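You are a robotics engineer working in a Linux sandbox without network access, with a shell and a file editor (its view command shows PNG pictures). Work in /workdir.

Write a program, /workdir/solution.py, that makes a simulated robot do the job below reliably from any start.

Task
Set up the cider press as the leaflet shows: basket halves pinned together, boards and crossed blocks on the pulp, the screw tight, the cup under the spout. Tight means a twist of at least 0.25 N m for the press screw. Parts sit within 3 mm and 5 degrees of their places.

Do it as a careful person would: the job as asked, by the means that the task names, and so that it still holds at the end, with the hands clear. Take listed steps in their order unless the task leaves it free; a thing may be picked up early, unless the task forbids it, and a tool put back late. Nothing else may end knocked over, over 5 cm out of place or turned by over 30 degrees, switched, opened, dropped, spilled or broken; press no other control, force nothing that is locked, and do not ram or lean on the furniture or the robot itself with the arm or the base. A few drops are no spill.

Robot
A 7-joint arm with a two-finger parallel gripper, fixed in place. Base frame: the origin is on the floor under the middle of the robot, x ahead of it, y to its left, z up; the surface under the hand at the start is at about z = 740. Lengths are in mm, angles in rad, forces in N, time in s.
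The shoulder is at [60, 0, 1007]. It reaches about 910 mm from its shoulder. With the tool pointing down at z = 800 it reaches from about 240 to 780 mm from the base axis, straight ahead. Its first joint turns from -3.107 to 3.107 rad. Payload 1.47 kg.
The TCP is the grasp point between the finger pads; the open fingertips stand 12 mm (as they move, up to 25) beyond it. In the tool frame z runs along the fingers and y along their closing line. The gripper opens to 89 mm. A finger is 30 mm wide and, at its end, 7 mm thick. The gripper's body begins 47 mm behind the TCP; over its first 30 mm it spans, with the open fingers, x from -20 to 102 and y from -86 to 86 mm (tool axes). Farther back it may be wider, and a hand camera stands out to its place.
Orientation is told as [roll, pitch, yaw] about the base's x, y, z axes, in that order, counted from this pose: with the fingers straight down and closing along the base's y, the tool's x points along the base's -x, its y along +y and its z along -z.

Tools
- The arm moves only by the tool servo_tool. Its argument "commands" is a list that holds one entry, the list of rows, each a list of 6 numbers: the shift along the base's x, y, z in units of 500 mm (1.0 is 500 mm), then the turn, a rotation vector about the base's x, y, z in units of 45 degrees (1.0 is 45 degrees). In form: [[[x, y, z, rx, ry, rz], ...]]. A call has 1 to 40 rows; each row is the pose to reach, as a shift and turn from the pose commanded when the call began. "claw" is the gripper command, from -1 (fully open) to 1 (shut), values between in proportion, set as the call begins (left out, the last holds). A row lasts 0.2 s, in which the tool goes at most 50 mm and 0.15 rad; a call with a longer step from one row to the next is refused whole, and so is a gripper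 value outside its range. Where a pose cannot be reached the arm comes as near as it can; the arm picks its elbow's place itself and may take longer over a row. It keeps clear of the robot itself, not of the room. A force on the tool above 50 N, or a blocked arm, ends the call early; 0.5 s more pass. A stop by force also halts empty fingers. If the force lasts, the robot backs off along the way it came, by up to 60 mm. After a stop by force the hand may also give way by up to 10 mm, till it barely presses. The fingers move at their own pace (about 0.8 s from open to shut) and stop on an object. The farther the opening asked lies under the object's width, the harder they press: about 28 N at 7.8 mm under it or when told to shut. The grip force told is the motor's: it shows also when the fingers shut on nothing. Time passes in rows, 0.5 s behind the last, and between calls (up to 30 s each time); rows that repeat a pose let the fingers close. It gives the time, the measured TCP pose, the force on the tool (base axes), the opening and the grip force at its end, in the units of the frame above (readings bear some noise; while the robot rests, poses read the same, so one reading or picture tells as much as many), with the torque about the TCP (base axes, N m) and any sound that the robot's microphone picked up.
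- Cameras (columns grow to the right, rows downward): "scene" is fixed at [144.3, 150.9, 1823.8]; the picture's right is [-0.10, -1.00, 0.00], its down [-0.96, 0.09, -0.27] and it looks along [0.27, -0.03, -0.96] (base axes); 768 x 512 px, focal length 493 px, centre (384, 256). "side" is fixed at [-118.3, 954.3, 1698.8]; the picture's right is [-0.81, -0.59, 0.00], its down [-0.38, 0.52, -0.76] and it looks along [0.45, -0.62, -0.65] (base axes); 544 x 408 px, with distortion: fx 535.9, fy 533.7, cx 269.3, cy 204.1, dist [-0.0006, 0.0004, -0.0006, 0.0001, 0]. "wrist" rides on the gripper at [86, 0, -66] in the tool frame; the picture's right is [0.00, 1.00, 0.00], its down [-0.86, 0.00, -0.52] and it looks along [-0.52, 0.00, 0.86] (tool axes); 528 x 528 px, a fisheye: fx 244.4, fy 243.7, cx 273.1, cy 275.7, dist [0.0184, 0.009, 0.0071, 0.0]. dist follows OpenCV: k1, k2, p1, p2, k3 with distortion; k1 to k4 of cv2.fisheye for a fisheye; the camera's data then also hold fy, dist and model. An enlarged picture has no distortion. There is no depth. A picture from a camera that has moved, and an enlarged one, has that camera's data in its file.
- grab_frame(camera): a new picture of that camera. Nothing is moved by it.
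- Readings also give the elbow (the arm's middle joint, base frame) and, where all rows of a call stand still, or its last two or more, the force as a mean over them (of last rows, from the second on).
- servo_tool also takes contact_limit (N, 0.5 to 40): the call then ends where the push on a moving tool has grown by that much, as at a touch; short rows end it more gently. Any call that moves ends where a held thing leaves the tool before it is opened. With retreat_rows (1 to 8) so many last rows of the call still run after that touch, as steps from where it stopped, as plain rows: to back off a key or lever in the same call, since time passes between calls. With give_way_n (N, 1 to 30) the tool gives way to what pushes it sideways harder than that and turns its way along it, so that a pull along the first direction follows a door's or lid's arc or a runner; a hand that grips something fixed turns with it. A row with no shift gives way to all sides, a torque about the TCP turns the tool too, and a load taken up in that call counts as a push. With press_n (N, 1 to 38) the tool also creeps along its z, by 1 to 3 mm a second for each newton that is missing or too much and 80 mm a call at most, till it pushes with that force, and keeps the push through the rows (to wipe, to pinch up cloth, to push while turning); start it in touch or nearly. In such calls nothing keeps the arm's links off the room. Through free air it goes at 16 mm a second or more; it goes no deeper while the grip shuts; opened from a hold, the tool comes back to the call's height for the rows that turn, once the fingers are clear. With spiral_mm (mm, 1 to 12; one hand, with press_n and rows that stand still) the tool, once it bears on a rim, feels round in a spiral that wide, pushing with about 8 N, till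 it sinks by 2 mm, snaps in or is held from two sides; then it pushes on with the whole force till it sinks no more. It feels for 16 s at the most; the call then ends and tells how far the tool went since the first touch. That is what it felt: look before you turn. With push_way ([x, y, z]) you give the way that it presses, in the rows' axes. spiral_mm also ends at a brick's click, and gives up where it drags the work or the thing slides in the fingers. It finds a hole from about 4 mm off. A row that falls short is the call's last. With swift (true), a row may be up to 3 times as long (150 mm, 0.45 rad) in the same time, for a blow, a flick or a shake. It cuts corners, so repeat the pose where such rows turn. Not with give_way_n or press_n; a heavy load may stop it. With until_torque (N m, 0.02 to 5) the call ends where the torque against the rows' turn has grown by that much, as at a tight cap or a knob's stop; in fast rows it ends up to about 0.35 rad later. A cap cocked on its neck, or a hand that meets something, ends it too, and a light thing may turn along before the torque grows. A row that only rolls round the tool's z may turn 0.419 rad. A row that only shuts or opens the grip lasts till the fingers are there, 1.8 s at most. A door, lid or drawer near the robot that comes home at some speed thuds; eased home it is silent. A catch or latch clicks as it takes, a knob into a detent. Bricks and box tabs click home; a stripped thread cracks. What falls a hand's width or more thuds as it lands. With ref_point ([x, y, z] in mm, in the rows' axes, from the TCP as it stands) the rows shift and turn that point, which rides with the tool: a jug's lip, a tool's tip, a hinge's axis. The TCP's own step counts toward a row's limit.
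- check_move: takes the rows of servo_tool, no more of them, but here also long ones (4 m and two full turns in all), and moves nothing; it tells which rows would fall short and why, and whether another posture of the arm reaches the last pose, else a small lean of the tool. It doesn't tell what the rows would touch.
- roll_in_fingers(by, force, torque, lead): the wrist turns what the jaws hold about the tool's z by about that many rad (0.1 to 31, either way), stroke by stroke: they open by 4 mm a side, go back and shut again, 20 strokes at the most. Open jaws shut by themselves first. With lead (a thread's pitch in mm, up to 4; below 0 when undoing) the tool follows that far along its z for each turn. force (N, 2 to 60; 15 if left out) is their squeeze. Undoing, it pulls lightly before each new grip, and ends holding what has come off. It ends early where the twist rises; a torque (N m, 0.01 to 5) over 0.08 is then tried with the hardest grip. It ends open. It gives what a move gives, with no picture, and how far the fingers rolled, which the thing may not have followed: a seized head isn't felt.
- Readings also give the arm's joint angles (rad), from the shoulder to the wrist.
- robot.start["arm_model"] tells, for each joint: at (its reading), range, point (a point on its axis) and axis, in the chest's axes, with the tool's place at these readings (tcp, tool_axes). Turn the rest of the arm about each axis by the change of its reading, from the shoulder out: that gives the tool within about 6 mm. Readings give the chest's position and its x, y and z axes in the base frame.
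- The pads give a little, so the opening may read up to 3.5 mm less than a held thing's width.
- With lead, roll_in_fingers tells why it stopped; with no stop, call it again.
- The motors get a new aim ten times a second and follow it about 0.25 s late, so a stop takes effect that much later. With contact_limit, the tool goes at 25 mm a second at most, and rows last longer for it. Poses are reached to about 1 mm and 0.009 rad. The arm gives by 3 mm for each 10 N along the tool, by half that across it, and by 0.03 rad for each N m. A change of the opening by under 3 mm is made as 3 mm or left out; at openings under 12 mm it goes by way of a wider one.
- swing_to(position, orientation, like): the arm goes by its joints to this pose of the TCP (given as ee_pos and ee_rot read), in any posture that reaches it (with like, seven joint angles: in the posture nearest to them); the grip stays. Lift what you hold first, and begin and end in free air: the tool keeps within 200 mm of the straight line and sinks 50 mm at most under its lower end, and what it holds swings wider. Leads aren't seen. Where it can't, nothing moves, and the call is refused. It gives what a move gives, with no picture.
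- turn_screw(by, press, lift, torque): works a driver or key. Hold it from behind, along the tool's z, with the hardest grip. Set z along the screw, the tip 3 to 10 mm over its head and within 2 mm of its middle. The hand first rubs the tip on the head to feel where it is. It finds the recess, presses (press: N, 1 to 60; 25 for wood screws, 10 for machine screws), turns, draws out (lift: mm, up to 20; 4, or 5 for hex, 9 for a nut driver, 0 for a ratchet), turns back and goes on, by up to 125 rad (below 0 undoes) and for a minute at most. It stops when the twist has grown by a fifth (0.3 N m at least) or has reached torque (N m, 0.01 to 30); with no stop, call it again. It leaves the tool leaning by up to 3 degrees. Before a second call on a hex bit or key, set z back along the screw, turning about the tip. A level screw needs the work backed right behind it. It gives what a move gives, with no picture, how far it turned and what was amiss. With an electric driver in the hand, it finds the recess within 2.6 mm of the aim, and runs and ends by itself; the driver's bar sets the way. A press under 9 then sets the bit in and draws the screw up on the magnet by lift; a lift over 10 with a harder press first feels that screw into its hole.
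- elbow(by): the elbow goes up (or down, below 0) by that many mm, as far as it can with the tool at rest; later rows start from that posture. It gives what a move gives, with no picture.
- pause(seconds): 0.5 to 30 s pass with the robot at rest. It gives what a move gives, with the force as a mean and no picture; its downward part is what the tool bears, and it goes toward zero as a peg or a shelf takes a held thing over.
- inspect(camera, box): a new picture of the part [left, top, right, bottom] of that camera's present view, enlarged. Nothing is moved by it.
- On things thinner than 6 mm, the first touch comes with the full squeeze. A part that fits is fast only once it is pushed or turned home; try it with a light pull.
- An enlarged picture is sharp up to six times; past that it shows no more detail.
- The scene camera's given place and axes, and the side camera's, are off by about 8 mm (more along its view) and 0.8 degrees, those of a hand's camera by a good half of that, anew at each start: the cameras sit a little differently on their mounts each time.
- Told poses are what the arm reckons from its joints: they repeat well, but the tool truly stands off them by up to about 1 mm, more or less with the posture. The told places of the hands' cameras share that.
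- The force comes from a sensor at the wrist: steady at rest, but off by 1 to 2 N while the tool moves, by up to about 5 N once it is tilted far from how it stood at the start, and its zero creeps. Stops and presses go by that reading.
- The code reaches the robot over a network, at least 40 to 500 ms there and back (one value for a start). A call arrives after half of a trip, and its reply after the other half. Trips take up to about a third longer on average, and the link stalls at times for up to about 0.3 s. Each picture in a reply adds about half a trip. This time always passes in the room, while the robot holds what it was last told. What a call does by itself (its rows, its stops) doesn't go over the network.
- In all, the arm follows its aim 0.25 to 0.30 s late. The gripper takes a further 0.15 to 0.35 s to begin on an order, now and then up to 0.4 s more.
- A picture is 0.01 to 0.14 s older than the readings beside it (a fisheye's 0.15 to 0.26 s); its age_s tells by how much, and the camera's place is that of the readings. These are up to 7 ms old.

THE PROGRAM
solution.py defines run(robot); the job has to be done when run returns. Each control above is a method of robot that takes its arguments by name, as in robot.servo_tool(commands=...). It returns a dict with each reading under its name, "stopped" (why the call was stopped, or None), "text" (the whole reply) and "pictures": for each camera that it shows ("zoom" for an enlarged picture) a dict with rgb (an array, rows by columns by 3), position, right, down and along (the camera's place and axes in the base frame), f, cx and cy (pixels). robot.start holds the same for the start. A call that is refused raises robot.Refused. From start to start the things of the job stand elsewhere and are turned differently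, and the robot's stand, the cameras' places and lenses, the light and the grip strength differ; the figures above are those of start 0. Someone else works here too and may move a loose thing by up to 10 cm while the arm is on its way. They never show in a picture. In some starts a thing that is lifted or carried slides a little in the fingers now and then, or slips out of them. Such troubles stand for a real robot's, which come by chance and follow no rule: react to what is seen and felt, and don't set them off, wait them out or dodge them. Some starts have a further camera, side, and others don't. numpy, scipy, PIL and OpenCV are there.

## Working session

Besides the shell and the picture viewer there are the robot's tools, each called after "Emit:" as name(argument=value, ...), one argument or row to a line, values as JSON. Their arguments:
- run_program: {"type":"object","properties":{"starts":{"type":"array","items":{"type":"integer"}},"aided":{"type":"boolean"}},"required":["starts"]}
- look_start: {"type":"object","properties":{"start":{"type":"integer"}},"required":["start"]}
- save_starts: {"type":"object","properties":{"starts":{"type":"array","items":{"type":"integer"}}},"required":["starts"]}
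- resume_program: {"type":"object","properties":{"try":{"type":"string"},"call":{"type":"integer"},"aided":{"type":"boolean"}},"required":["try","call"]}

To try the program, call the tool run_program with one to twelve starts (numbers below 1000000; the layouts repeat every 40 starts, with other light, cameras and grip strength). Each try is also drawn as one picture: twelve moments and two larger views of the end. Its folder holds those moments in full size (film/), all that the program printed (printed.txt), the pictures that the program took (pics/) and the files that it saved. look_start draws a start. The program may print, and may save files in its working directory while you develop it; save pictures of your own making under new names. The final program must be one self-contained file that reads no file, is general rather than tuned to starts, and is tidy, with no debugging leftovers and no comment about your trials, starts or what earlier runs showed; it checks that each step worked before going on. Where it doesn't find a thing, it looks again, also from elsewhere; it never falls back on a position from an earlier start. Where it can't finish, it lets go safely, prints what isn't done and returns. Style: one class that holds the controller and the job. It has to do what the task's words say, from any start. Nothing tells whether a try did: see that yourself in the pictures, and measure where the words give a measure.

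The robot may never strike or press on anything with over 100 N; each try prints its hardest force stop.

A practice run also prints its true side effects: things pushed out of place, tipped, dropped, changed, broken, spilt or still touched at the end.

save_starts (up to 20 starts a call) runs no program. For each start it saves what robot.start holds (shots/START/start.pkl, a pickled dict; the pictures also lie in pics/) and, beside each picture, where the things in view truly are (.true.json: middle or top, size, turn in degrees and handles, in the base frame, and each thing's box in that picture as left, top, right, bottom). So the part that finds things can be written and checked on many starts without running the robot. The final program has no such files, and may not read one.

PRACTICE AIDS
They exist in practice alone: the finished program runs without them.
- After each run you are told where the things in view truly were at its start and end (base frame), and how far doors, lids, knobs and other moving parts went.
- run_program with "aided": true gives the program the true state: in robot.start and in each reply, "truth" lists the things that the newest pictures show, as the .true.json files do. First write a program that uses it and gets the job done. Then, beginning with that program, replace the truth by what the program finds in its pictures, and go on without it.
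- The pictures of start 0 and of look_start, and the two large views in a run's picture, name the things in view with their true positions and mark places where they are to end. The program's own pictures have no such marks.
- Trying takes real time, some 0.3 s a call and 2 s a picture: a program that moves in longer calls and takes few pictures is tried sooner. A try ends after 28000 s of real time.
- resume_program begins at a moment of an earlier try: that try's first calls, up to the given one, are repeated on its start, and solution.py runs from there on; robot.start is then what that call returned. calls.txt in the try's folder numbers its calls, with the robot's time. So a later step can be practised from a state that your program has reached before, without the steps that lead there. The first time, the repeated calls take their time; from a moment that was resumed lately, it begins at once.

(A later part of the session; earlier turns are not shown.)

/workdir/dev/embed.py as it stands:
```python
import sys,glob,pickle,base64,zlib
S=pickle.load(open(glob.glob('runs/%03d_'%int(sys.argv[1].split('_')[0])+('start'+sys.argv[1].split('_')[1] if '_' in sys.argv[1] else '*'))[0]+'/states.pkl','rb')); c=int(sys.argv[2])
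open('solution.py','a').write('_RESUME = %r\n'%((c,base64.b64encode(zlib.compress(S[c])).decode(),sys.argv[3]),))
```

```bash
cd /workdir; cat src/4_parts.py
```

```text
# ---------------------------------------------------------------- the parts, their grips and their places

def pinches(point, heading, width, floor=None, leans=(0, 15, 30, 45), cost=0.0, plays=(10, 6)):
    """Grips about a point, closing across the heading and leaning about their closing line.

    The fingertips go down to the floor height, or 12 mm past the point where none is given.
    """
    grips = []
    for flip, lean, play in product((0, pi), radians(sorted({*leans, *(-a for a in leans)})), plays):
        depth = 12 if floor is None else (point[2] - floor - 15 * abs(np.sin(lean))) / np.cos(lean)
        tool = shift(*point) @ turn((heading + flip) * Z) @ turn(lean * Y) @ TOOL_DOWN
        grips.append(Record(tool=tool @ shift(z=depth - fingertip(width)), width=width, opening=width + play,
                            cost=cost + abs(lean) + abs(10 - play) / 5))
    return grips


def grips_around(pose, point, closing, width, cost=0.0):
    """Grips from above and from the sides on one handhold of a thing that lies anyhow."""
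    closing = pose[:3, :3] @ closing
    if abs(closing[2]) > 0.9:
        return []
    down, depths = unit(closing[2] * closing - Z), (4.5, 8) if width == 11 else (-2, 3, 9, 15)
    frame = inv(pose) @ pose_of(np.c_[np.cross(closing, down), closing, down], apply(pose, point))
    return [Record(tool=frame @ turn(flip * Z) @ turn(lean * Y) @ shift(aside, 0, depth - fingertip(width)),
                   width=width, opening=min(width + 11, 88.5),
                   cost=cost + abs(lean) / 2 + (15 - depth + abs(aside)) / 8)
            for flip, lean, aside, depth in product((0, pi), radians(range(-63, 64, 9)), (-9, 0, 9), depths)]


def grips_of(thing, anyhow=False):
    """Ways to take a thing, as tool poses in its own frame: the exact ones, or any that hold it."""
    kind, headings = thing.kind, np.arange(6) * pi / 6
    if anyhow or toppled(thing):
        options = [grips_around(thing.pose, *hold) for hold in HANDHOLDS[kind]]
    elif kind == "basket half":
        options = [pinches(apply(turn(a * Z), [66.8, 0, z]), a + pi / 2, 13, floor, [lean], cost + 0.6 * abs(a), (11, 16))
                   for a in np.arange(-4, 5) * STAVE_PITCH for lean, z, floor, cost in WALL_GRIPS]
    elif kind == "pin":
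        options = [pinches([0, 0, 21], heading, width, 15.5, leans, cost + steep)
                   for heading, width, cost in ((pi / 2, 12, 0), (0, 26, 0.5))
                   for leans, steep in (((0, 10, 20), 0), ((30, 40), 2.5))]
    elif kind == "board":
        options = [pinches([30, y, 20], pi / 2, 14, 13.7, cost=abs(y) / 30) for y in (0, -15, 15)]
        options.append(pinches([30, 0, 21], 0, 80, 14.5, cost=2.0, plays=[9]))
    elif kind == "block":
        options = [pinches([0, y, 11], pi / 2, 22, 2.5, cost=abs(y) / 20) for y in (0, -12, 12, -24, 24, -36, 36)]
        options.append(pinches([0, 0, 12], 0, 84, 4, cost=4.5, plays=[5]))
    elif kind == "disc":
        options = [pinches([0, 0, 14], a, 32, 7.5, (0, 15, 30), plays=[10]) for a in headings]
    elif kind == "cup":
        options = [pinches([0, 0, 40], a, 56, leans=(0, 15, 30), plays=[10]) for a in headings]
        options += [pinches(apply(turn(a * Z), [24, 0, z]), a + pi / 2, 8, floor, [lean], 1.0, [play])
                    for a in np.arange(12) * pi / 6 for lean, z, floor, play in CUP_GRIPS]
    elif upright(thing.pose):
        options = [[grip for grip in pinches([0, 0, 115], a, 54, plays=[14]) if grip.tool[2, 0] < 0.01]
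                   for a in headings]
    else:
        level = np.arctan2(*thing.pose[2, 1::-1])
        knob = pinches([0, 0, 114.5], level, 54, leans=range(0, 91, 10), plays=(14, 9))
        options = [[grip for grip in knob if grip.tool[2, 0] < 0.01],
                   pinches([0, 0, 72], level, 11, leans=range(70, 121, 10), plays=[14])]
        options += [grips_around(thing.pose, z * Z, unit(np.cross(thing.pose[2, :3], Z)), 11, 3.0) for z in (45, 70)]
    return [grip for option in options for grip in option]


def upright(pose):
    return pose[2, 2] > 0.95


def toppled(thing):
    return thing.pose[2, 2] < -0.5 if thing.kind == "screw" else not upright(thing.pose)


def flat_view(tools):
    """The cost of a low camera, from which a thing's place is seen less exactly."""
    return 1.5 * ramp(tools[..., 2, :3] @ CAMERA_MOUNT[:3, 3], 62, 10)


def prong_side(grip):
    """Toward which end of a pin the camera sits in that grip."""
    return np.copysign(1, (grip.tool @ CAMERA_MOUNT)[1, 3])


def place(x, y, z, yaw=0.0):
    return Record(pose=shift(x, y, z) @ turn(yaw * Z), thing=None, tries=0)


def spins(count):
    return [turn(2 * pi * k / count * Z) for k in range(count)]


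def among(thing, things):
    return any(thing is other for other in things)


def extent(thing):
    return apply(thing.pose, points_of(SHAPES[thing.kind]))


def inside_of(form):
    """Some points spread through the body of a shape."""
    points = form.corners.min(axis=0) + SCATTER[:, :3] * np.ptp(form.corners, axis=0)
    return points[depth_outside(points, form.solids) < -1][:300]


def clearance(thing, other):
    return depth_outside(extent(thing), obstacle(SHAPES[other.kind], other.pose).solids).min()


def likeness(kind, found):
    """How surely a fit shows a thing of that kind. What is not of wood, or goes on past an end, is no block."""
    if kind == "block" and apply(found.pose, MIDDLES[kind])[2] < BENCH_Z + 15:
        return found.quality - 0.35 * max(ramp(found.alone, 0.6, 0.35), ramp(found.colour, 0.25, 0.05))
    return found.edges if kind == "pin" else found.quality


def idle_turn(thing, pose):
    """How a screw has turned about its own axis from that pose, which makes no difference to a grip."""
    return turn(untwist(inv(pose) @ thing.pose)[5] * (thing.kind == "screw") * Z)


def displacement(thing, pose):
    """How far the thing's points lie from where they would be at that pose, at the most."""
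    points = points_of(SHAPES[thing.kind])
    if thing.kind == "screw":
        points = points * Z
    return norm(apply(pose, points) - apply(thing.pose, points), axis=1).max()


PARTS = {"rack": 1, "basket half": 2, "board": 2, "disc": 1, "cup": 1, "block": 4, "pin": 2, "screw": 1}
ROUND = ("disc", "cup")
MIDDLES = {kind: points_of(SHAPES[kind]).mean(axis=0) for kind in PARTS}
INSIDES = {kind: inside_of(SHAPES[kind]) for kind in PARTS}
# For each kind: into how many turns it looks the same, and the offsets from its place by which it comes in.
SYMMETRY = {"basket half": 1, "pin": 2, "board": 1, "block": 2, "disc": 12, "screw": 12, "cup": 12, "rack": 2}
WAY_IN = {"basket half": [(0, 0, 128), (0, 0, 22)], "pin": [(0, 0, 52)],
          "board": [(-2, 0, 47), (-2, 0, 39), (-2, 0, 22), (0.4, 0, 14)], "block": [(0, 0, 45), (0, 0, 12)],
          "disc": [(0, 0, 40), (0, 0, 12)], "screw": [(0, 0, 103), (0, 0, 87)],
          "cup": [(24, 0, 70), (24, 0, 4), (0, 0, 4)]}
CUP_FROM_THE_SIDE = [[(0, y, 70), (0, y, 4), (0, 0, 4)] for y in (-55, 55)]
SEARCH = np.array([(0, 0, 0), (0, 0, 0), (1.8, 0, 0), (-1.5, 0, 0), (0.4, 1.4, 0), (0.4, -1.4, 0),
                   (3.4, 0, 0), (-3, 0, 0), (1, 3, 0), (1, -3, 0)])
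# Lean, height, fingertip height and cost of grips whose pads span two staves of the basket, and touch no third.
# In the last two a half hangs askew.
WALL_GRIPS = [(0, 100, 84, 0), (15, 101, 84, 0), (30, 104.5, 84, 0), (40, 108.6, 88, 2), (50, 111.5, 90, 4)]
CUP_GRIPS = [(0, 44, 32, 11), (18, 44, 32, 11), (29, 50, 34, 8)]
# Where a toppled thing can be pinched (point, closing line, width), and the tilt from which it falls upright.
RADIALS = [turn(k * pi / 6 * Z)[:3, 0] for k in range(12)]
STAVES = [turn((k - 4.5) * STAVE_PITCH * Z)[:3, 0] for k in range(10)]
HANDHOLDS = {"basket half": [(67 * r + z * Z, r, 13) for r in STAVES for z in (8, 102)]
             + [(67 * r + 55 * Z, r, 10) for r in STAVES[::9]],
             "pin": [((x, 0, 21), Y, 26) for x in (-0.6, 2)] + [((0, y, 21), X, 12) for y in (-5, 5)],
             "board": [((30, y, 20), X, 14) for y in (-25, 0, 25)] + [((30, y, 6), X, 57) for y in (-14, 14)]
             + [((30, 0, 20), Y, 80)] + [((48 * r + 6 * Z), Z, 12) for r in STAVES[::3]],
             "block": [((0, 0, 10), Y, 84)] + [((0, y, 10), *side) for y in (-32, 0, 32) for side in ((X, 22), (Z, 20))],
             "disc": [hold for r in RADIALS[:6] for hold in ((3 * Z, r, 83), (13 * Z, r, 32))]
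             + [(33 * r + 3 * Z, Z, 6) for r in RADIALS],
             "cup": [(z * Z, r, 55) for r in RADIALS[:6] for z in (12, 26, 40)],
             "screw": [(z * Z, r, 11) for r in RADIALS[:6] for z in (20, 50, 72)]}
TIPPING = {"basket half": 20, "board": 75, "block": 20, "disc": 75, "cup": 40}
LOOKALIKES = {"basket half": [turn(k * STAVE_PITCH * Z) @ flip for k in (-1, 0, 1)
                              for flip in (np.eye(4), shift(z=109.6) @ turn(pi * X))],
              "block": [shift(-10, 0, 10) @ turn(pi / 2 * Y)], "cup": [shift(z=53.5) @ turn(pi * X)],
              "screw": spins(18)[1:3]}
HAND_OUTLINE = hull(np.minimum(hand_shape(10).points, [999, 999, 12])).corners
HAND_BODY = np.array([[*corner, 1] for corner in HAND_OUTLINE if corner[2] < -30])
UPRIGHT_REACH = 645
# The mast on the robot's pedestal, from the first joint, and how far that joint may turn toward it.
MAST = np.array([-160, 165, 0])
LEFTMOST = 1.8
TOLERANCE = 1.8
TIGHT_TIP = 148.5
PIN_LEAN = radians(14)
HALF_LEAN = radians(7.5)
LYING_SCREW = shift(z=6.1) @ turn(radians(78.7) * Y)


def leaflet_steps():
    """The places of the parts in the stand's frame, in the leaflet's order."""
    return [("basket half", [place(-0.2, 0, 84), place(0.2, 0, 84, pi)]),
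            ("pin", [place(0, y, 182, pi / 2) for y in (-83, 83)]),
            ("board", [place(0.4, 0, 159), place(-0.4, 0, 159, pi)]),
            ("block", [place(0, y, 185, pi / 2) for y in (-26, 26)]),
            ("block", [place(x, 0, 205) for x in (-26, 26)]),
            ("disc", [place(0, 0, 225)]),
            ("screw", [place(0, 0, 162)]),
            ("cup", [place(135, 0, 16)])]


def obstacle(form, pose):
    """A shape's solids where it stands, with a ball around them."""
    middle = (form.corners.min(axis=0) + form.corners.max(axis=0)) / 2
    return Record(solids=[planes @ inv(pose) for planes in form.solids], middle=apply(pose, middle),
                  radius=1.1 * norm(form.corners - middle, axis=1).max())


def resting(kind, up):
    """The pose in which a thing lies over the origin on the plane z = 0, with that direction of its own up."""
    pose = turn(-np.arccos(np.clip(up[2], -1, 1)) * Y) @ turn(-np.arctan2(up[1], up[0]) * Z)
    return shift(*-apply(pose, MIDDLES[kind])[:2], -apply(pose, SHAPES[kind].corners)[:, 2].min()) @ pose


def leaned(kind, pose, tilt):
    """The pose tilted by that rotation vector, with the thing's lowest corner as low as before."""
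    tilted = pose_of((turn(tilt) @ pose)[:3, :3], pose[:3, 3])
    before, after = (apply(p, SHAPES[kind].corners)[:, 2].min() for p in (pose, tilted))
    return shift(z=before - after) @ tilted


def directions(kind):
    """Directions in a thing's frame, spread over all the ways in which it can be tipped."""
    ups = []
    for tilt in np.linspace(0, pi, 11):
        count = 1 if SYMMETRY[kind] > 2 else max(1, 2 * round(10 * np.sin(tilt) / SYMMETRY[kind]))
        ups += [(turn(2 * pi * k / count / SYMMETRY[kind] * Z) @ turn(tilt * Y))[:3, 2] for k in range(count)]
    return ups


def ways_to_rest(thing):
    """Poses over the origin in which a thing may be let go: as it is to lie, or nearer to that than it is."""
    if thing.kind == "screw":
        return [LYING_SCREW @ turn((pi - np.arctan2(*thing.pose[2, 1::-1])) * Z) @ spin
                for spin in spins(12 if toppled(thing) else 1)]
    if thing.kind == "pin":
        return [resting("pin", up) for up in (X, -X, unit(X + Y), unit(X - Y), unit(Y - X), -unit(X + Y))]
    ups = [up for up in directions(thing.kind) if up[2] > np.cos(radians(TIPPING[thing.kind] * toppled(thing) + 1))]
    arched = thing.kind == "basket half" and thing.pose[2, 0] > -0.5 and toppled(thing)
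    if arched or thing.kind in ("basket half", "cup") and thing.pose[2, 2] < -0.5:
        ups.append(-X)
    return [turn(-np.arctan2(up[1], up[0]) * Z).T @ resting(thing.kind, up) @ spin
            for up in ups for spin in spins(SYMMETRY[thing.kind])]


def settled(kind, pose):
    """The pose, set level and onto the bench where it is nearly so. A block is the same upside down."""
    middle = shift(*MIDDLES[kind])
    if kind == "block" and pose[2, 2] < 0:
        pose = pose @ middle @ turn(pi * Y) @ inv(middle)
    if pose[2, 2] > np.cos(radians(3.5)):
        pose = shift(*apply(pose, MIDDLES[kind])) @ turn(np.arctan2(pose[1, 0], pose[0, 0]) * Z) @ inv(middle)
    lowest = apply(pose, SHAPES[kind].corners)[:, 2].min()
    return shift(z=(BENCH_Z - lowest) * (lowest < BENCH_Z + 2.5)) @ pose


def paced(poses, step):
    """Poses along a chain, at most a step apart, closer together toward both ends."""
    lengths = [max(way / step, angle / min(0.14, step / 150)) for way, angle in map(apart, poses, poses[1:])]
    marks = np.cumsum([0, *lengths]) + 1e-9 * np.arange(len(poses))
    shares = np.linspace(0, 1, int(1.5 * marks[-1]) + 2)[1:]
    at = np.interp(marks[-1] * (shares - np.sin(2 * pi * shares) / (4 * pi)), marks, np.arange(len(poses)))
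    first = np.minimum(at.astype(int), len(poses) - 2)
    return [between(poses[k], poses[k + 1], share) for k, share in zip(first, at - first)]
```

```bash
cd /workdir; ls runs | tail -12; ls runs/034_start84; cat dev/final.py; cat dev/build.sh; cat dev/hook.py | head -120
```

```text
032_start80
032_start87
032_start92
033_start117
034_start147
034_start81
034_start82
034_start83
034_start84
034_start85
034_start86
034_start88
calls.txt
dbg.txt
film
film.png
lookouts.pkl
pics
printed.txt
solution.py
states.pkl
views.pkl
# final.py RUN [starts]: true offsets of the parts from their places (stand frame), at the last picture (or at calls given with @)
import sys; sys.path.insert(0,'/workdir/dev'); from lib import *
def offsets(T,axis=None):
    P=[(o,*true_pose(o)) for o in T if o['name'] in NAMES]; S=[p for o,k,p in P if k=='stand']
    if not S: return None
    S=S[0]; S[2,3]=740; out=[]
    for kind,spots in leaflet_steps():
        for sp in spots:
            want=apply(sp.pose*np.array([[1,1,1,kind not in('board','basket half')]]*2+[[1]*4]*2),MID[kind]); c=[(norm((apply(inv(S),o['centre'])-want)*[1,1,.3 if kind=='screw' else 1]),o,p) for o,k,p in P if k==kind]
            if not c: out.append((kind,None)); continue
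            d,o,p=min(c,key=lambda x:x[0]); e=apply(inv(S),o['centre'])-want; per=360/SYMMETRY[kind]
            y=0 if SYMMETRY[kind]>2 else (np.degrees(untwist(inv(S@sp.pose)@p)[5])+per/2)%per-per/2
            out.append((kind,e,y,o['tilt']))
    return out
def fmt(out): return ' '.join(o[0][:3]+('?' if o[1] is None else ' far' if norm(o[1][:2])>30 else '(%.0f,%.0f,%.0f%s%s)'%(*(o[1]+.01),' y%.0f'%o[2] if abs(o[2])>2.5 else '',' t%d'%o[3] if o[3]>1 else '')+'!'*int(norm(o[1]*[1,1,o[0]!='screw'])>2.9)) for o in out).replace('-0','0')
def merged(D,upto=1e9):
    T={}
    for d in D:
        if d['call']<=upto:
            for n in {o['name'] for o in d['truth']}:
                new=[o for o in d['truth'] if o['name']==n]
                T[n]=new if len(new)>=PARTS.get(NAMES.get(n),1) else new+[o for o in T.get(n,[]) if all(norm(np.subtract(o['centre'],q['centre']))>12 for q in new)]
    return [o for v in T.values() for o in v]
if __name__=='__main__':
    for d in sorted(glob.glob(f'/workdir/runs/{int(sys.argv[1]):03d}_*')):
        s=d.split('start')[1]; args=[a for a in sys.argv[2:] if a[0]!='@']
        if args and s not in args: continue
        D=load(f'{sys.argv[1]}_{s}')
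        for c in [int(a[1:]) for a in sys.argv[2:] if a[0]=='@'] or [1e9]: print(s,fmt(offsets(merged(D,c))))
#!/bin/bash
# build.sh            -> clean final;  build.sh dbg [RUN CALL [code]] -> with hook (resuming from that checkpoint)
cd /workdir
if [ "$1" = dbg ]; then cat src/[1-5]_*.py dev/hook.py > solution.py; else cat src/[1-5]_*.py | grep -v '#D$' > solution.py; fi
if [ -n "$2" ]; then python3 dev/embed.py "$2" "$3" "${4:-job.assemble()}"; fi
python3 -c "import ast;ast.parse(open('solution.py').read())" && wc -l solution.py


import pickle, traceback, time as _time
np.set_printoptions(precision=2, suppress=True, linewidth=220)
_D = Record(lookouts=[], views=[], truth=[], calls=0, time=0, file=None, t0=_time.time())
_NAMES = {'press stand':'stand','basket half':'basket half','pressing board':'board','pressing block':'block','thrust disc':'disc','locking pin':'pin','juice cup':'cup','press screw':'screw','pin rack':'rack'}
_MID = {'stand':(30,0,84.5),'basket half':(38.5,0,55),'board':(31,0,13),'block':(0,0,10),'disc':(0,0,9),'pin':(0,0,2),'cup':(0,0,26),'rack':(0,0,20),'screw':(0,0,61.5)}
def dbg(*a):
    if _D.file is None: _D.file = open('dbg.txt', 'w')
    a = [round(float(x), 2) if isinstance(x, (float, np.floating)) else x for x in a]
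    print(f'{_D.calls:3d}', *a, file=_D.file, flush=True)
def six(p):
    s = untwist(p); return '[%.1f %.1f %.1f | %.1f %.1f %.1f]' % (*s[:3], *np.degrees(s[3:]))
def err(t):
    c = apply(t.pose, _MID[t.kind]); ds = [c - o['centre'] for o in _D.truth if _NAMES.get(o['name']) == t.kind]
    return 'E(%.1f %.1f %.1f) z%.1f' % (*min(ds, key=norm), t.pose[2,3]-740) if ds else '@(%.0f %.0f %.0f)' % tuple(c)
def hand_err(job, pose, first=False):
    t = job.held; c = apply(pose, _MID[t.kind]); os_ = [o for o in _D.truth if _NAMES.get(o['name']) == t.kind]
    if not os_: return ''
    o = min(os_, key=lambda o: norm(o['centre'] - c)); h = apply(inv(job.tool), o['centre']); mine = apply(inv(job.tool), c)
    if first: _D.h0 = h; _D.m0 = mine; return ''
    return 'T(%.1f %.1f %.1f) M(%.1f %.1f %.1f) tilt %s/%.0f' % (*(h - _D.h0), *(mine - _D.m0), o['tilt'], np.degrees(np.arccos(min(1, pose[2, 2]))))
def keep(job, view):
    _D.views.append(dict(call=_D.calls, rgb=cv2.imencode('.png', _D.picture['rgb'])[1], picture={k: v for k, v in _D.picture.items() if k != 'rgb'}, gap=job.gap, correction=job.correction,
        things=[(t.kind, (job.tool @ t.in_hand if t is job.held else t.pose).copy(), t is job.held) for t in ([job.stand] if job.stand else []) + job.things], truth=_D.truth))
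def cand(t, guess, found):
    os_ = [o for o in _D.truth if _NAMES.get(o['name']) == t.kind]; c = apply(t.pose, _MID[t.kind]); d = min([norm(c - o['centre']) for o in os_] or [99])
    if (found.quality > 0.62) != (d < 6) or found.quality > .62 and (found.quality < .7 or d > 3): dbg('   cand', t.kind, np.array([guess.quality, guess.alone, found.edges, found.colour, found.alone]), found.count, err(t))
def all_tiles(job, view, point):
    _D.lookouts.append(dict(call=_D.calls, point=point, stand=job.stand.pose.copy()))
    if len(_D.lookouts) <= 0:
        for cell in product(range(3), range(3)): view.tiles[cell] = job.picture([TILE_EDGES[list(cell)] - 2, TILE_EDGES[np.add(cell, 1)] + 2])
class _Spy:
    def __init__(s, r): s.r = r; s.start = r.start; s.Refused = r.Refused; _D.truth = r.start.get('truth', [])
    def __getattr__(s, n):
        def f(**k):
            _D.calls += 1
            o = getattr(s.r, n)(**k); _D.time = o.get('time', _D.time)
            if o.get('truth'): _D.truth = o['truth']
            if 'left the tool' in str(o.get('stopped')): dbg('   SLIP at', np.round(o['ee_pos']), 'gap', o['finger_gap'])
            if o.get('pictures'): _D.picture = list(o['pictures'].values())[-1]
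            for line in o['text'].split('\n'):
                if any(w in line.lower() for w in ('sound', 'heard', 'thud', 'click', 'crack')): dbg('   TEXT', line[:200])
            for line in o['text'].split('\n'):
                if line.startswith('hardest') and line != getattr(_D, 'hard', ''): _D.hard = line; dbg('   HARD', line, o['stopped'])
            return o
        return f
_STATES = {}
def checkpoint(job):
    d = {k: v for k, v in job.__dict__.items() if k not in ('robot', 'lens', 'earlier')}; d['earlier'] = {}
    d['lens'] = Record(**{k: v for k, v in job.lens.__dict__.items() if k not in ('image', 'tones', 'blurred')})
    _STATES[_D.calls] = pickle.dumps((d, _D.truth)); dbg('CHECKPOINT')
_RESUME = None
def debug_run(robot):
    try:
        if _RESUME:
            import base64, zlib
            job = CiderPress.__new__(CiderPress); job.robot = _Spy(robot); d, _D.truth = pickle.loads(zlib.decompress(base64.b64decode(_RESUME[1])))
            job.__dict__.update(d); _D.calls = _RESUME[0]
            for (k, old), (_, new) in zip(job.steps, leaflet_steps()):
                for a, b in zip(old, new):
                    if a.thing is None: a.pose = b.pose
            exec(_RESUME[2])
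        else:
            job = CiderPress(_Spy(robot)); job.run()
    except Exception as e:
        dbg(traceback.format_exc()); print('EXC', repr(e))
    dbg('END time', _D.time, 'real', round(_time.time() - _D.t0), 'cpu', round(_time.process_time()))
    pickle.dump(_D.views, open('views.pkl', 'wb')); pickle.dump(_STATES, open('states.pkl', 'wb')); pickle.dump(_D.lookouts, open('lookouts.pkl', 'wb'))
def posture(job, reply):
    if not hasattr(job, 'model') or 'elbow' not in reply: return
    w = job.inverse([job.tool])[0]; d = norm(job.forward(w)[1][0, 3] - job.forward(job.joints[None])[1][0, 3])
    if d > 110 and abs(d - getattr(_D, 'dev', 0)) > 30 or 'blocked' in str(reply['stopped']): dbg('   ELBOW', round(d), job.joints, 'want', w[0])
    _D.dev = d
```

```bash
cd /workdir; cat src/1_geo.py src/3_vision.py
```

```text
"""Sets up the cider press: basket halves, pins, boards, crossed blocks, thrust disc, screw, cup.

Every thing is found by fitting a model of its edges to pictures of the hand camera. Poses are
4 x 4 matrices in the base frame, lengths are in mm and angles in rad.
"""
from collections import Counter
from contextlib import suppress
from functools import lru_cache
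from itertools import combinations, permutations, product
from types import SimpleNamespace as Record

import cv2
import numpy as np
from numpy import pi, radians
from numpy.linalg import inv, norm
from scipy.ndimage import maximum_filter, maximum_filter1d
from scipy.spatial import ConvexHull
from scipy.spatial.transform import Rotation
from scipy.stats import qmc

BENCH_Z = 740.0
X, Y, Z = np.eye(3)
Setback = RuntimeError  # raised where a step does not go as planned


# ---------------------------------------------------------------- poses

def pose_of(rotation, position=(0, 0, 0)):
    pose = np.eye(4)
    pose[:3, :3], pose[:3, 3] = rotation, position
    return pose


def shift(x=0.0, y=0.0, z=0.0):
    return pose_of(np.eye(3), (x, y, z))


def turn(vector):
    return pose_of(Rotation.from_rotvec(vector).as_matrix())


def twist(six):
    """The pose that a shift (first three) and a rotation vector (last three) lead to."""
    return shift(*six[:3]) @ turn(six[3:])


def untwist(pose):
    return np.r_[pose[:3, 3], Rotation.from_matrix(pose[:3, :3]).as_rotvec()]


def apply(pose, points):
    return np.asarray(points, float) @ pose[:3, :3].T + pose[:3, 3]


def between(a, b, share):
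    """The pose that lies that share of the way from a to b."""
    return a @ twist(share * untwist(inv(a) @ b))


def apart(a, b):
    """Distance and angle between two poses."""
    six = untwist(inv(a) @ b)
    return norm(six[:3]), norm(six[3:])


def unit(vectors):
    return vectors / (norm(vectors, axis=-1, keepdims=True) + 1e-12)


def ramp(value, zero, one):
    return np.clip((value - zero) / (one - zero), 0, 1)


TOOL_DOWN = turn(pi * Y)
CAMERA_MOUNT = shift(86.48, 0, -67.16) @ turn(-0.5435 * Y) @ turn(pi / 2 * Z)


# ---------------------------------------------------------------- seeing

ON_SURFACE = np.array([30, 30, 0.02, 5e-5, 5e-5, 0.5])
AT_JOINT = np.array([5, 5, 0.02, 5e-5, 5e-5, 0.003])
IN_FINGERS = np.array([0.7, 0.3, 10, 0.01, 0.03, 0.01])
ROLLED = np.array([3, 3, 3, 0.1, 0.1, 0.1])
ANYHOW = np.array([30, 30, 30, 0.3, 0.3, 0.3])
SCATTER = qmc.Halton(6, seed=0).random(2200)
TILE_EDGES = np.array([95, 212, 329, 446])


def view_of(picture, correction=np.eye(4)):
    axes = Rotation.from_matrix(np.array([picture[k] for k in ("right", "down", "along")]).T).as_matrix()
    told = pose_of(axes, picture["position"])
    rgb = picture["rgb"].astype(np.float32)
    logs = np.log(cv2.GaussianBlur(rgb, (0, 0), 0.7) + 5)
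    tones = np.dstack([logs[..., 1], logs[..., 0] - logs[..., 2], logs[..., 0] - logs[..., 1]])
    return Record(told=told, pose=told @ correction, focal=np.array([picture["f"], picture.get("fy", picture["f"])]),
                  centre=np.array([picture["cx"], picture["cy"]]), size=np.array(rgb.shape[1::-1]),
                  fisheye=picture["dist"] if picture.get("model") == "fisheye" else None,
                  image=np.sqrt(rgb + 10), blurred={}, tones=tones, grey=grey_of(tones),
                  hand=[], hand_corners=[], tiles={})


def grey_of(tones):
    """Brightness, warmth and redness of the plain grey things in a picture."""
    flat = tones[::4, ::4].reshape(-1, 3)
    flat = flat[(flat[:, 0] > 3.8) & (flat[:, 0] < 5.05) & (flat[:, 1] < 0.15) & (flat[:, 1] > -0.45)]
    return np.median(flat, axis=0) if len(flat) > 200 else np.array([4.6, -0.08, -0.03])


def project(view, points):
    local = (points - view.pose[:3, 3]) @ view.pose[:3, :3]
    if view.fisheye is None:
        return local[..., :2] / np.maximum(local[..., 2:], 1e-3) * view.focal + view.centre
    angle = np.arctan2(norm(local[..., :2], axis=-1), local[..., 2])
    radius = angle * np.polyval([*view.fisheye[::-1], 1], angle ** 2)
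    return unit(local[..., :2]) * radius[..., None] * view.focal + view.centre


def in_picture(view, pixels):
    inside = ((pixels > 3) & (pixels < view.size - 4)).all(axis=-1)
    return inside if view.fisheye is None else inside & (norm(pixels - view.centre, axis=-1) < 1.1 * view.focal[0])


def sample(image, pixels):
    pixels = np.clip(pixels, -9, 9999).astype(np.float32)
    return cv2.remap(image, pixels[..., 0], pixels[..., 1], cv2.INTER_LINEAR, borderMode=cv2.BORDER_REPLICATE)


def blurred(view, step):
    """The picture, smoothed for sampling at steps of so many pixels."""
    level = max(1, round(step / 0.6))
    if level not in view.blurred:
        view.blurred[level] = cv2.GaussianBlur(view.image, (0, 0), 0.3 + 0.5 * level)
    return view.blurred[level]


def colours(view, pixels):
    """How well the pixels match each colour class, from 0 to 1."""
    bright, warm, red = np.moveaxis(sample(view.tones, pixels) - view.grey.astype(np.float32), -1, 0)
    warm = ramp(warm, 0.17, 0.33)
    wood = warm * ramp(red, 0.75, 0.55)
    return np.stack([wood, ramp(red, 0.3, 0.55), ramp(bright, -0.05, -0.35) * (1 - warm / 2),
                     ramp(bright, 0.1, 0.35), 1 - warm])


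def outline_of(form, eye):
    """The shape's edges, with the flanks of its round shafts as seen from the eye."""
    pieces = [form.edges]
    for *ends, radius in form.shafts:
        a, b = np.reshape(ends, (2, 3))
        axis = unit(b - a)
        toward = (eye - a) - ((eye - a) @ axis) * axis
        lean = min(radius / norm(toward), 0.99)
        for side in (-1, 1):
            offset = radius * (lean * unit(toward) + side * np.sqrt(1 - lean ** 2) * np.cross(axis, unit(toward)))
            pieces.append(stroke(a + offset, b + offset, step=min(3, norm(b - a) / 8)).edges)
    return np.vstack(pieces)


def visible_edges(view, form, pose, others):
    """The edges that this view can show, in the shape's own frame."""
    eye = view.pose[:3, 3]
    own_eye = apply(inv(pose), eye)
    edges = outline_of(form, own_eye)
    edges = edges[norm(np.cross(edges[:, 3:6], unit(own_eye - edges[:, :3])), axis=1) > 0.2]
    edges = edges[in_picture(view, project(view, apply(pose, edges[:, :3])))]
    edges = edges[~hidden(edges[:, :3], own_eye, form.solids)]
    return edges[~hidden(apply(pose, edges[:, :3]), eye, view.hand + others)]


def scan(view, edges, pose, reach):
    """Measures the contrast in the picture across each edge, out to the reach on either side."""
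    points = apply(pose, edges[:, :3])
    pixels = project(view, points)
    slopes = (project(view, points[:, None] + 0.1 * np.eye(3)) - pixels[:, None]) / 0.1
    along = unit(np.einsum("nk,nkj->nj", edges[:, 3:6] @ pose[:3, :3].T, slopes))
    across = along[:, ::-1] * [-1, 1]
    normals = np.einsum("nkj,nj->nk", slopes, across)
    scale = norm(normals, axis=1)
    pixel = 1 / np.median(scale)
    step = max(pixel / 2, reach / 50, 0.12)
    count = max(int(reach / step), 4)
    offsets = step * np.arange(-count - 1, count + 2)
    line = pixels[:, None] + (offsets * scale[:, None])[..., None] * across[:, None]
    image = blurred(view, step / pixel)
    profile = sum(sample(image, line + k * step / pixel * along[:, None]) for k in (-3, 0, 3)) / 3
    change = profile[:, 2:] - profile[:, :-2]
    wanted = np.maximum(np.einsum("nkc,nc->nk", change, edges[:, 6:]), 0)
    contrast = np.where(edges[:, 6:].any(axis=1)[:, None], wanted, norm(change, axis=2))
    return Record(points=points, normals=unit(normals), offsets=offsets[1:-1], step=step, contrast=contrast)


def nearest_edges(scanned):
    """The offset of the likeliest edge in each scan, and the weight that it deserves."""
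    contrast, offsets = scanned.contrast, scanned.offsets
    middle = contrast[:, 1:-1]
    peaks = middle * ((middle >= contrast[:, 2:]) & (middle >= contrast[:, :-2]))
    best = (np.sqrt(peaks) * np.exp(-(offsets[1:-1] / offsets[-1]) ** 2)).argmax(axis=1)
    rows = np.arange(len(best))
    left, top, right = (contrast[rows, best + k] for k in range(3))
    fine = np.clip((left - right) / np.minimum(left - 2 * top + right, -1e-6), -1, 1) * scanned.step / 2
    return offsets[best + 1] + fine, ramp(peaks[rows, best], 0.1, 0.45)


def leverage(scanned, frame):
    """How each edge moves across itself when its shape is twisted in that frame."""
    normals = scanned.normals @ frame[:3, :3]
    return np.c_[normals, np.cross(apply(inv(frame), scanned.points), normals)]


def solve(rows, offsets, weights, play, drift, tolerance):
    """Robust least squares; play holds each unknown near zero, counted from the drift so far."""
    step = np.zeros(len(play))
    for _ in range(6):
        trust = weights / (1 + ((offsets - rows @ step) / tolerance) ** 2)
        step = np.linalg.solve(rows.T @ (rows * trust[:, None]) + np.diag(1 / play ** 2),
                               rows.T @ (trust * offsets) - drift / play ** 2)
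    return step


def best_twist(scans, frame, play, reach):
    """Tries many twists for the best match of edges, then ever closer ones around the best."""
    rows = [leverage(s, frame) for s in scans]
    lever = np.sqrt((np.vstack(rows) ** 2).mean(axis=0)) + 1e-6
    span = np.minimum(2 * play, reach * np.r_[1, 1, 1, 0.5 / lever[3:]])
    spacing = 2200 ** (-1 / max(3, np.sum(span * lever > 1)))
    shares = 2 * SCATTER - 1
    while True:
        merit = 0
        for scanned, row in zip(scans, rows):
            strength = scanned.contrast / (scanned.contrast + 0.35)
            strength = maximum_filter1d(strength, 2 * int(1.1 * spacing * reach / scanned.step) + 1, axis=1)
            columns = np.rint(shares * span @ row.T / scanned.step).astype(int) + strength.shape[1] // 2
            merit = merit + strength[np.arange(len(row)), np.clip(columns, 0, strength.shape[1] - 1)].sum(axis=1)
        best = shares[np.argsort(-merit * (1 - 0.02 * (shares ** 2).sum(axis=1)))[:22]]
        if spacing < 0.1:
            return best[0] * span
        shares = np.repeat(best, 100, axis=0) + spacing * (3 * SCATTER - 1.5)
        spacing *= 0.6


def fit(form, pose, views, others=(), play=ON_SURFACE, reach=6.0, frame=None):
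    """Moves a shape until its edges lie on those in the pictures.

    play tells how freely it may shift along and turn about the axes of frame (level and through
    its middle, if not given). The result's quality, from 0 to 1, tells how well edges and colours match.
    """
    others = list(others)
    if frame is None:
        frame = shift(*apply(pose, form.edges[:, :3].mean(axis=0)))
    start, drift = inv(frame) @ pose, np.zeros(6)
    for stage, width in enumerate((1.6 * reach, max(reach / 3, 1.5), max(reach / 6, 1.5), 1.2, 1.0)):
        if stage < 2:
            seen = [(view, visible_edges(view, form, pose, others)) for view in views]
            seen = [(view, edges) for view, edges in seen if len(edges)]
            if sum(len(edges) for _, edges in seen) < 16:
                return Record(pose=pose, quality=0.0, edges=0.0, colour=0.0, alone=0.0, count=0)
        scans = [scan(view, edges, pose, width) for view, edges in seen]
        if stage == 0:
            drift += best_twist(scans, frame, play, reach)
        else:
            offsets, weights = np.hstack([nearest_edges(s) for s in scans])
            rows = np.vstack([leverage(s, frame) for s in scans])
            tolerance = scans[0].offsets[-1] / 3
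            drift += solve(rows, offsets, weights, play, drift, tolerance)
        pose = frame @ twist(drift) @ start
    edges = np.mean(weights * (np.abs(offsets) < 1.7 * tolerance))
    colour, alone = colour_match(form, pose, views, others)
    return Record(pose=pose, quality=edges * (0.7 + 0.3 * colour), edges=edges, colour=colour, alone=alone,
                  count=len(weights))


def colour_match(form, pose, views, others):
    """How well a shape has its colours, and how free of wood it is round about on its worse side, from 0 to 1."""
    placed, groups = moved(pose, form), ([], [], [])
    group = (form.skin[:, 3] == NOT_WOOD) * (1 + (form.skin[:, 1] > 0))
    for view in views:
        pixels = project(view, placed.skin[:, :3])
        shown = in_picture(view, pixels) & ~hidden(placed.skin[:, :3], view.pose[:3, 3],
                                                   placed.solids + view.hand + others)
        if shown.any():
            for k, matches in zip(np.flatnonzero(shown), colours(view, pixels[None, shown])[:, 0].T):
                groups[group[k]].append(matches[int(form.skin[k, 3])])
    return np.mean(groups[0] or 0.7), min(np.mean(side or 1.0) for side in groups[1:])


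def uncovered(view, bodies=()):
    """A mask of the picture: 0 where the hand or one of the convex bodies (given by corners) shows, else 1."""
    free = np.ones(view.size[::-1], np.float32)
    for corners in [*view.hand_corners, *bodies]:
        cv2.fillConvexPoly(free, cv2.convexHull(project(view, corners).astype(np.int32)), 0)
    return free


def edge_map(view):
    return norm(np.dstack([cv2.Sobel(blurred(view, 0.6), cv2.CV_32F, *d) / 8 for d in ((1, 0), (0, 1))]), axis=2)


def novelties(view, earlier, explained):
    """How plainly, and around which points on the bench, the view has edges that an earlier edge map lacks."""
    fresh = ramp(edge_map(view) - 1.2 * maximum_filter(earlier, 3), 0.08, 0.35)
    fresh *= cv2.erode(uncovered(view, explained), np.ones((7, 7)))
    steps = np.arange(-650, 650, 2.5)
    ground = np.dstack([*np.meshgrid(steps, steps), np.zeros((len(steps),) * 2)]) + [*view.pose[:2, 3], BENCH_Z + 8]
    pixels = project(view, ground)
    merit = cv2.GaussianBlur(sample(fresh, pixels) * in_picture(view, pixels), (0, 0), 9)
    peaks = (merit == maximum_filter(merit, 35)) & (merit > 0.02)
    dbg("   novel", np.sort(merit[peaks])[::-1][:6] * 100, *np.rint(ground[peaks][np.argsort(-merit[peaks])][:4, :2]))  #D
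    return sorted(zip(merit[peaks], ground[peaks]), key=lambda peak: -peak[0])


def sightings(form, view, middle, half, yaws=(0, 2 * pi), cell=2.5, count=6):
    """Poses on the bench, in a square about the middle, where the shape's top matches the picture."""
    above = np.array([0, 0, 1e5])
    edges = outline_of(form, above)
    edges = edges[(np.abs(edges[:, 5]) < 0.7) & ~hidden(edges[:, :3] + [0, 0, 0.2], above, form.solids)]
    tops = np.lexsort((-edges[:, 2], *np.rint(edges[:, :2]).T))
    edges = edges[tops[np.r_[True, np.diff(np.rint(edges[tops, :2]), axis=0).any(axis=1)]]]
    edges = edges[np.random.default_rng(0).permutation(len(edges))[:110]]
    skin = form.skin[~hidden(form.skin[:, :3], above, form.solids)]
    radius = norm(np.vstack([edges[:, :2], skin[:, :2]]), axis=1).max()
    border, size = int(radius / cell) + 2, 2 * int(half / cell) + 1
    steps = cell * (np.arange(size + 2 * border) - border - size // 2)
    ground = np.dstack(np.meshgrid(middle[0] + steps, middle[1] + steps))
    pixel = norm(view.pose[:3, 3] - [*middle[:2], BENCH_Z]) / view.focal[0]
    free = uncovered(view)

    @lru_cache(maxsize=None)
    def layer(z):
        pixels = project(view, np.dstack([ground, np.full(ground.shape[:2], BENCH_Z + z)]))
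        shown = (in_picture(view, pixels) * sample(free, pixels)).astype(np.float32)
        plan = sample(blurred(view, 0.5 * cell / pixel), pixels)
        return [cv2.Sobel(plan, cv2.CV_32F, *d) / 8 * shown[..., None] for d in ((1, 0), (0, 1))], \
            colours(view, pixels) * shown

    @lru_cache(maxsize=None)
    def strength(z, sector, change):
        (dx, dy), _ = layer(z)
        across, along = (np.sin(a) * dx - np.cos(a) * dy for a in (sector * pi / 8, (sector + 4) * pi / 8))
        contrast = across @ np.float32(change) if any(change) else norm(across, axis=2)
        contrast = np.maximum(contrast - 0.7 * norm(along, axis=2), 0)
        return cv2.blur(contrast / (contrast + 0.25), (2, 2)).astype(np.float32)

    def summed(maps, points):
        total = np.zeros((size, size), np.float32)
        for chart, (x, y) in zip(maps, np.rint(points[:, :2] / cell).astype(int) + border):
            total += chart[y:y + size, x:x + size]
        return total / len(points)

    level = lambda z: 6 * round(z / 6)
    best, best_yaw = np.zeros((size, size), np.float32), np.zeros((size, size))
    for yaw in np.arange(*yaws, 1.5 * cell / min(radius, 120)):
        turned = moved(turn(yaw * Z), shape(edges, skin=skin))
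        sectors = np.rint(np.arctan2(turned.edges[:, 4], turned.edges[:, 3]) * 8 / pi).astype(int)
        merit = summed([strength(level(e[2]), s % (16 if e[6:].any() else 8), tuple(e[6:]))
                        for e, s in zip(edges, sectors)], turned.edges)
        for group in (skin[:, 3] == NOT_WOOD, skin[:, 3] != NOT_WOOD):
            if group.any():
                merit *= 0.2 + summed([layer(level(z))[1][int(c)] for *_, z, c in skin[group]], turned.skin[group])
        best_yaw[merit > best] = yaw
        best = np.maximum(best, merit)
    rows, columns = np.nonzero((best == maximum_filter(best, int(20 / cell))) & (best > 0.4 * best.max()))
    order = np.argsort(-best[rows, columns])[:count]
    return [shift(*ground[r + border, c + border], BENCH_Z) @ turn(best_yaw[r, c] * Z)
            for r, c in zip(rows[order], columns[order])]
```

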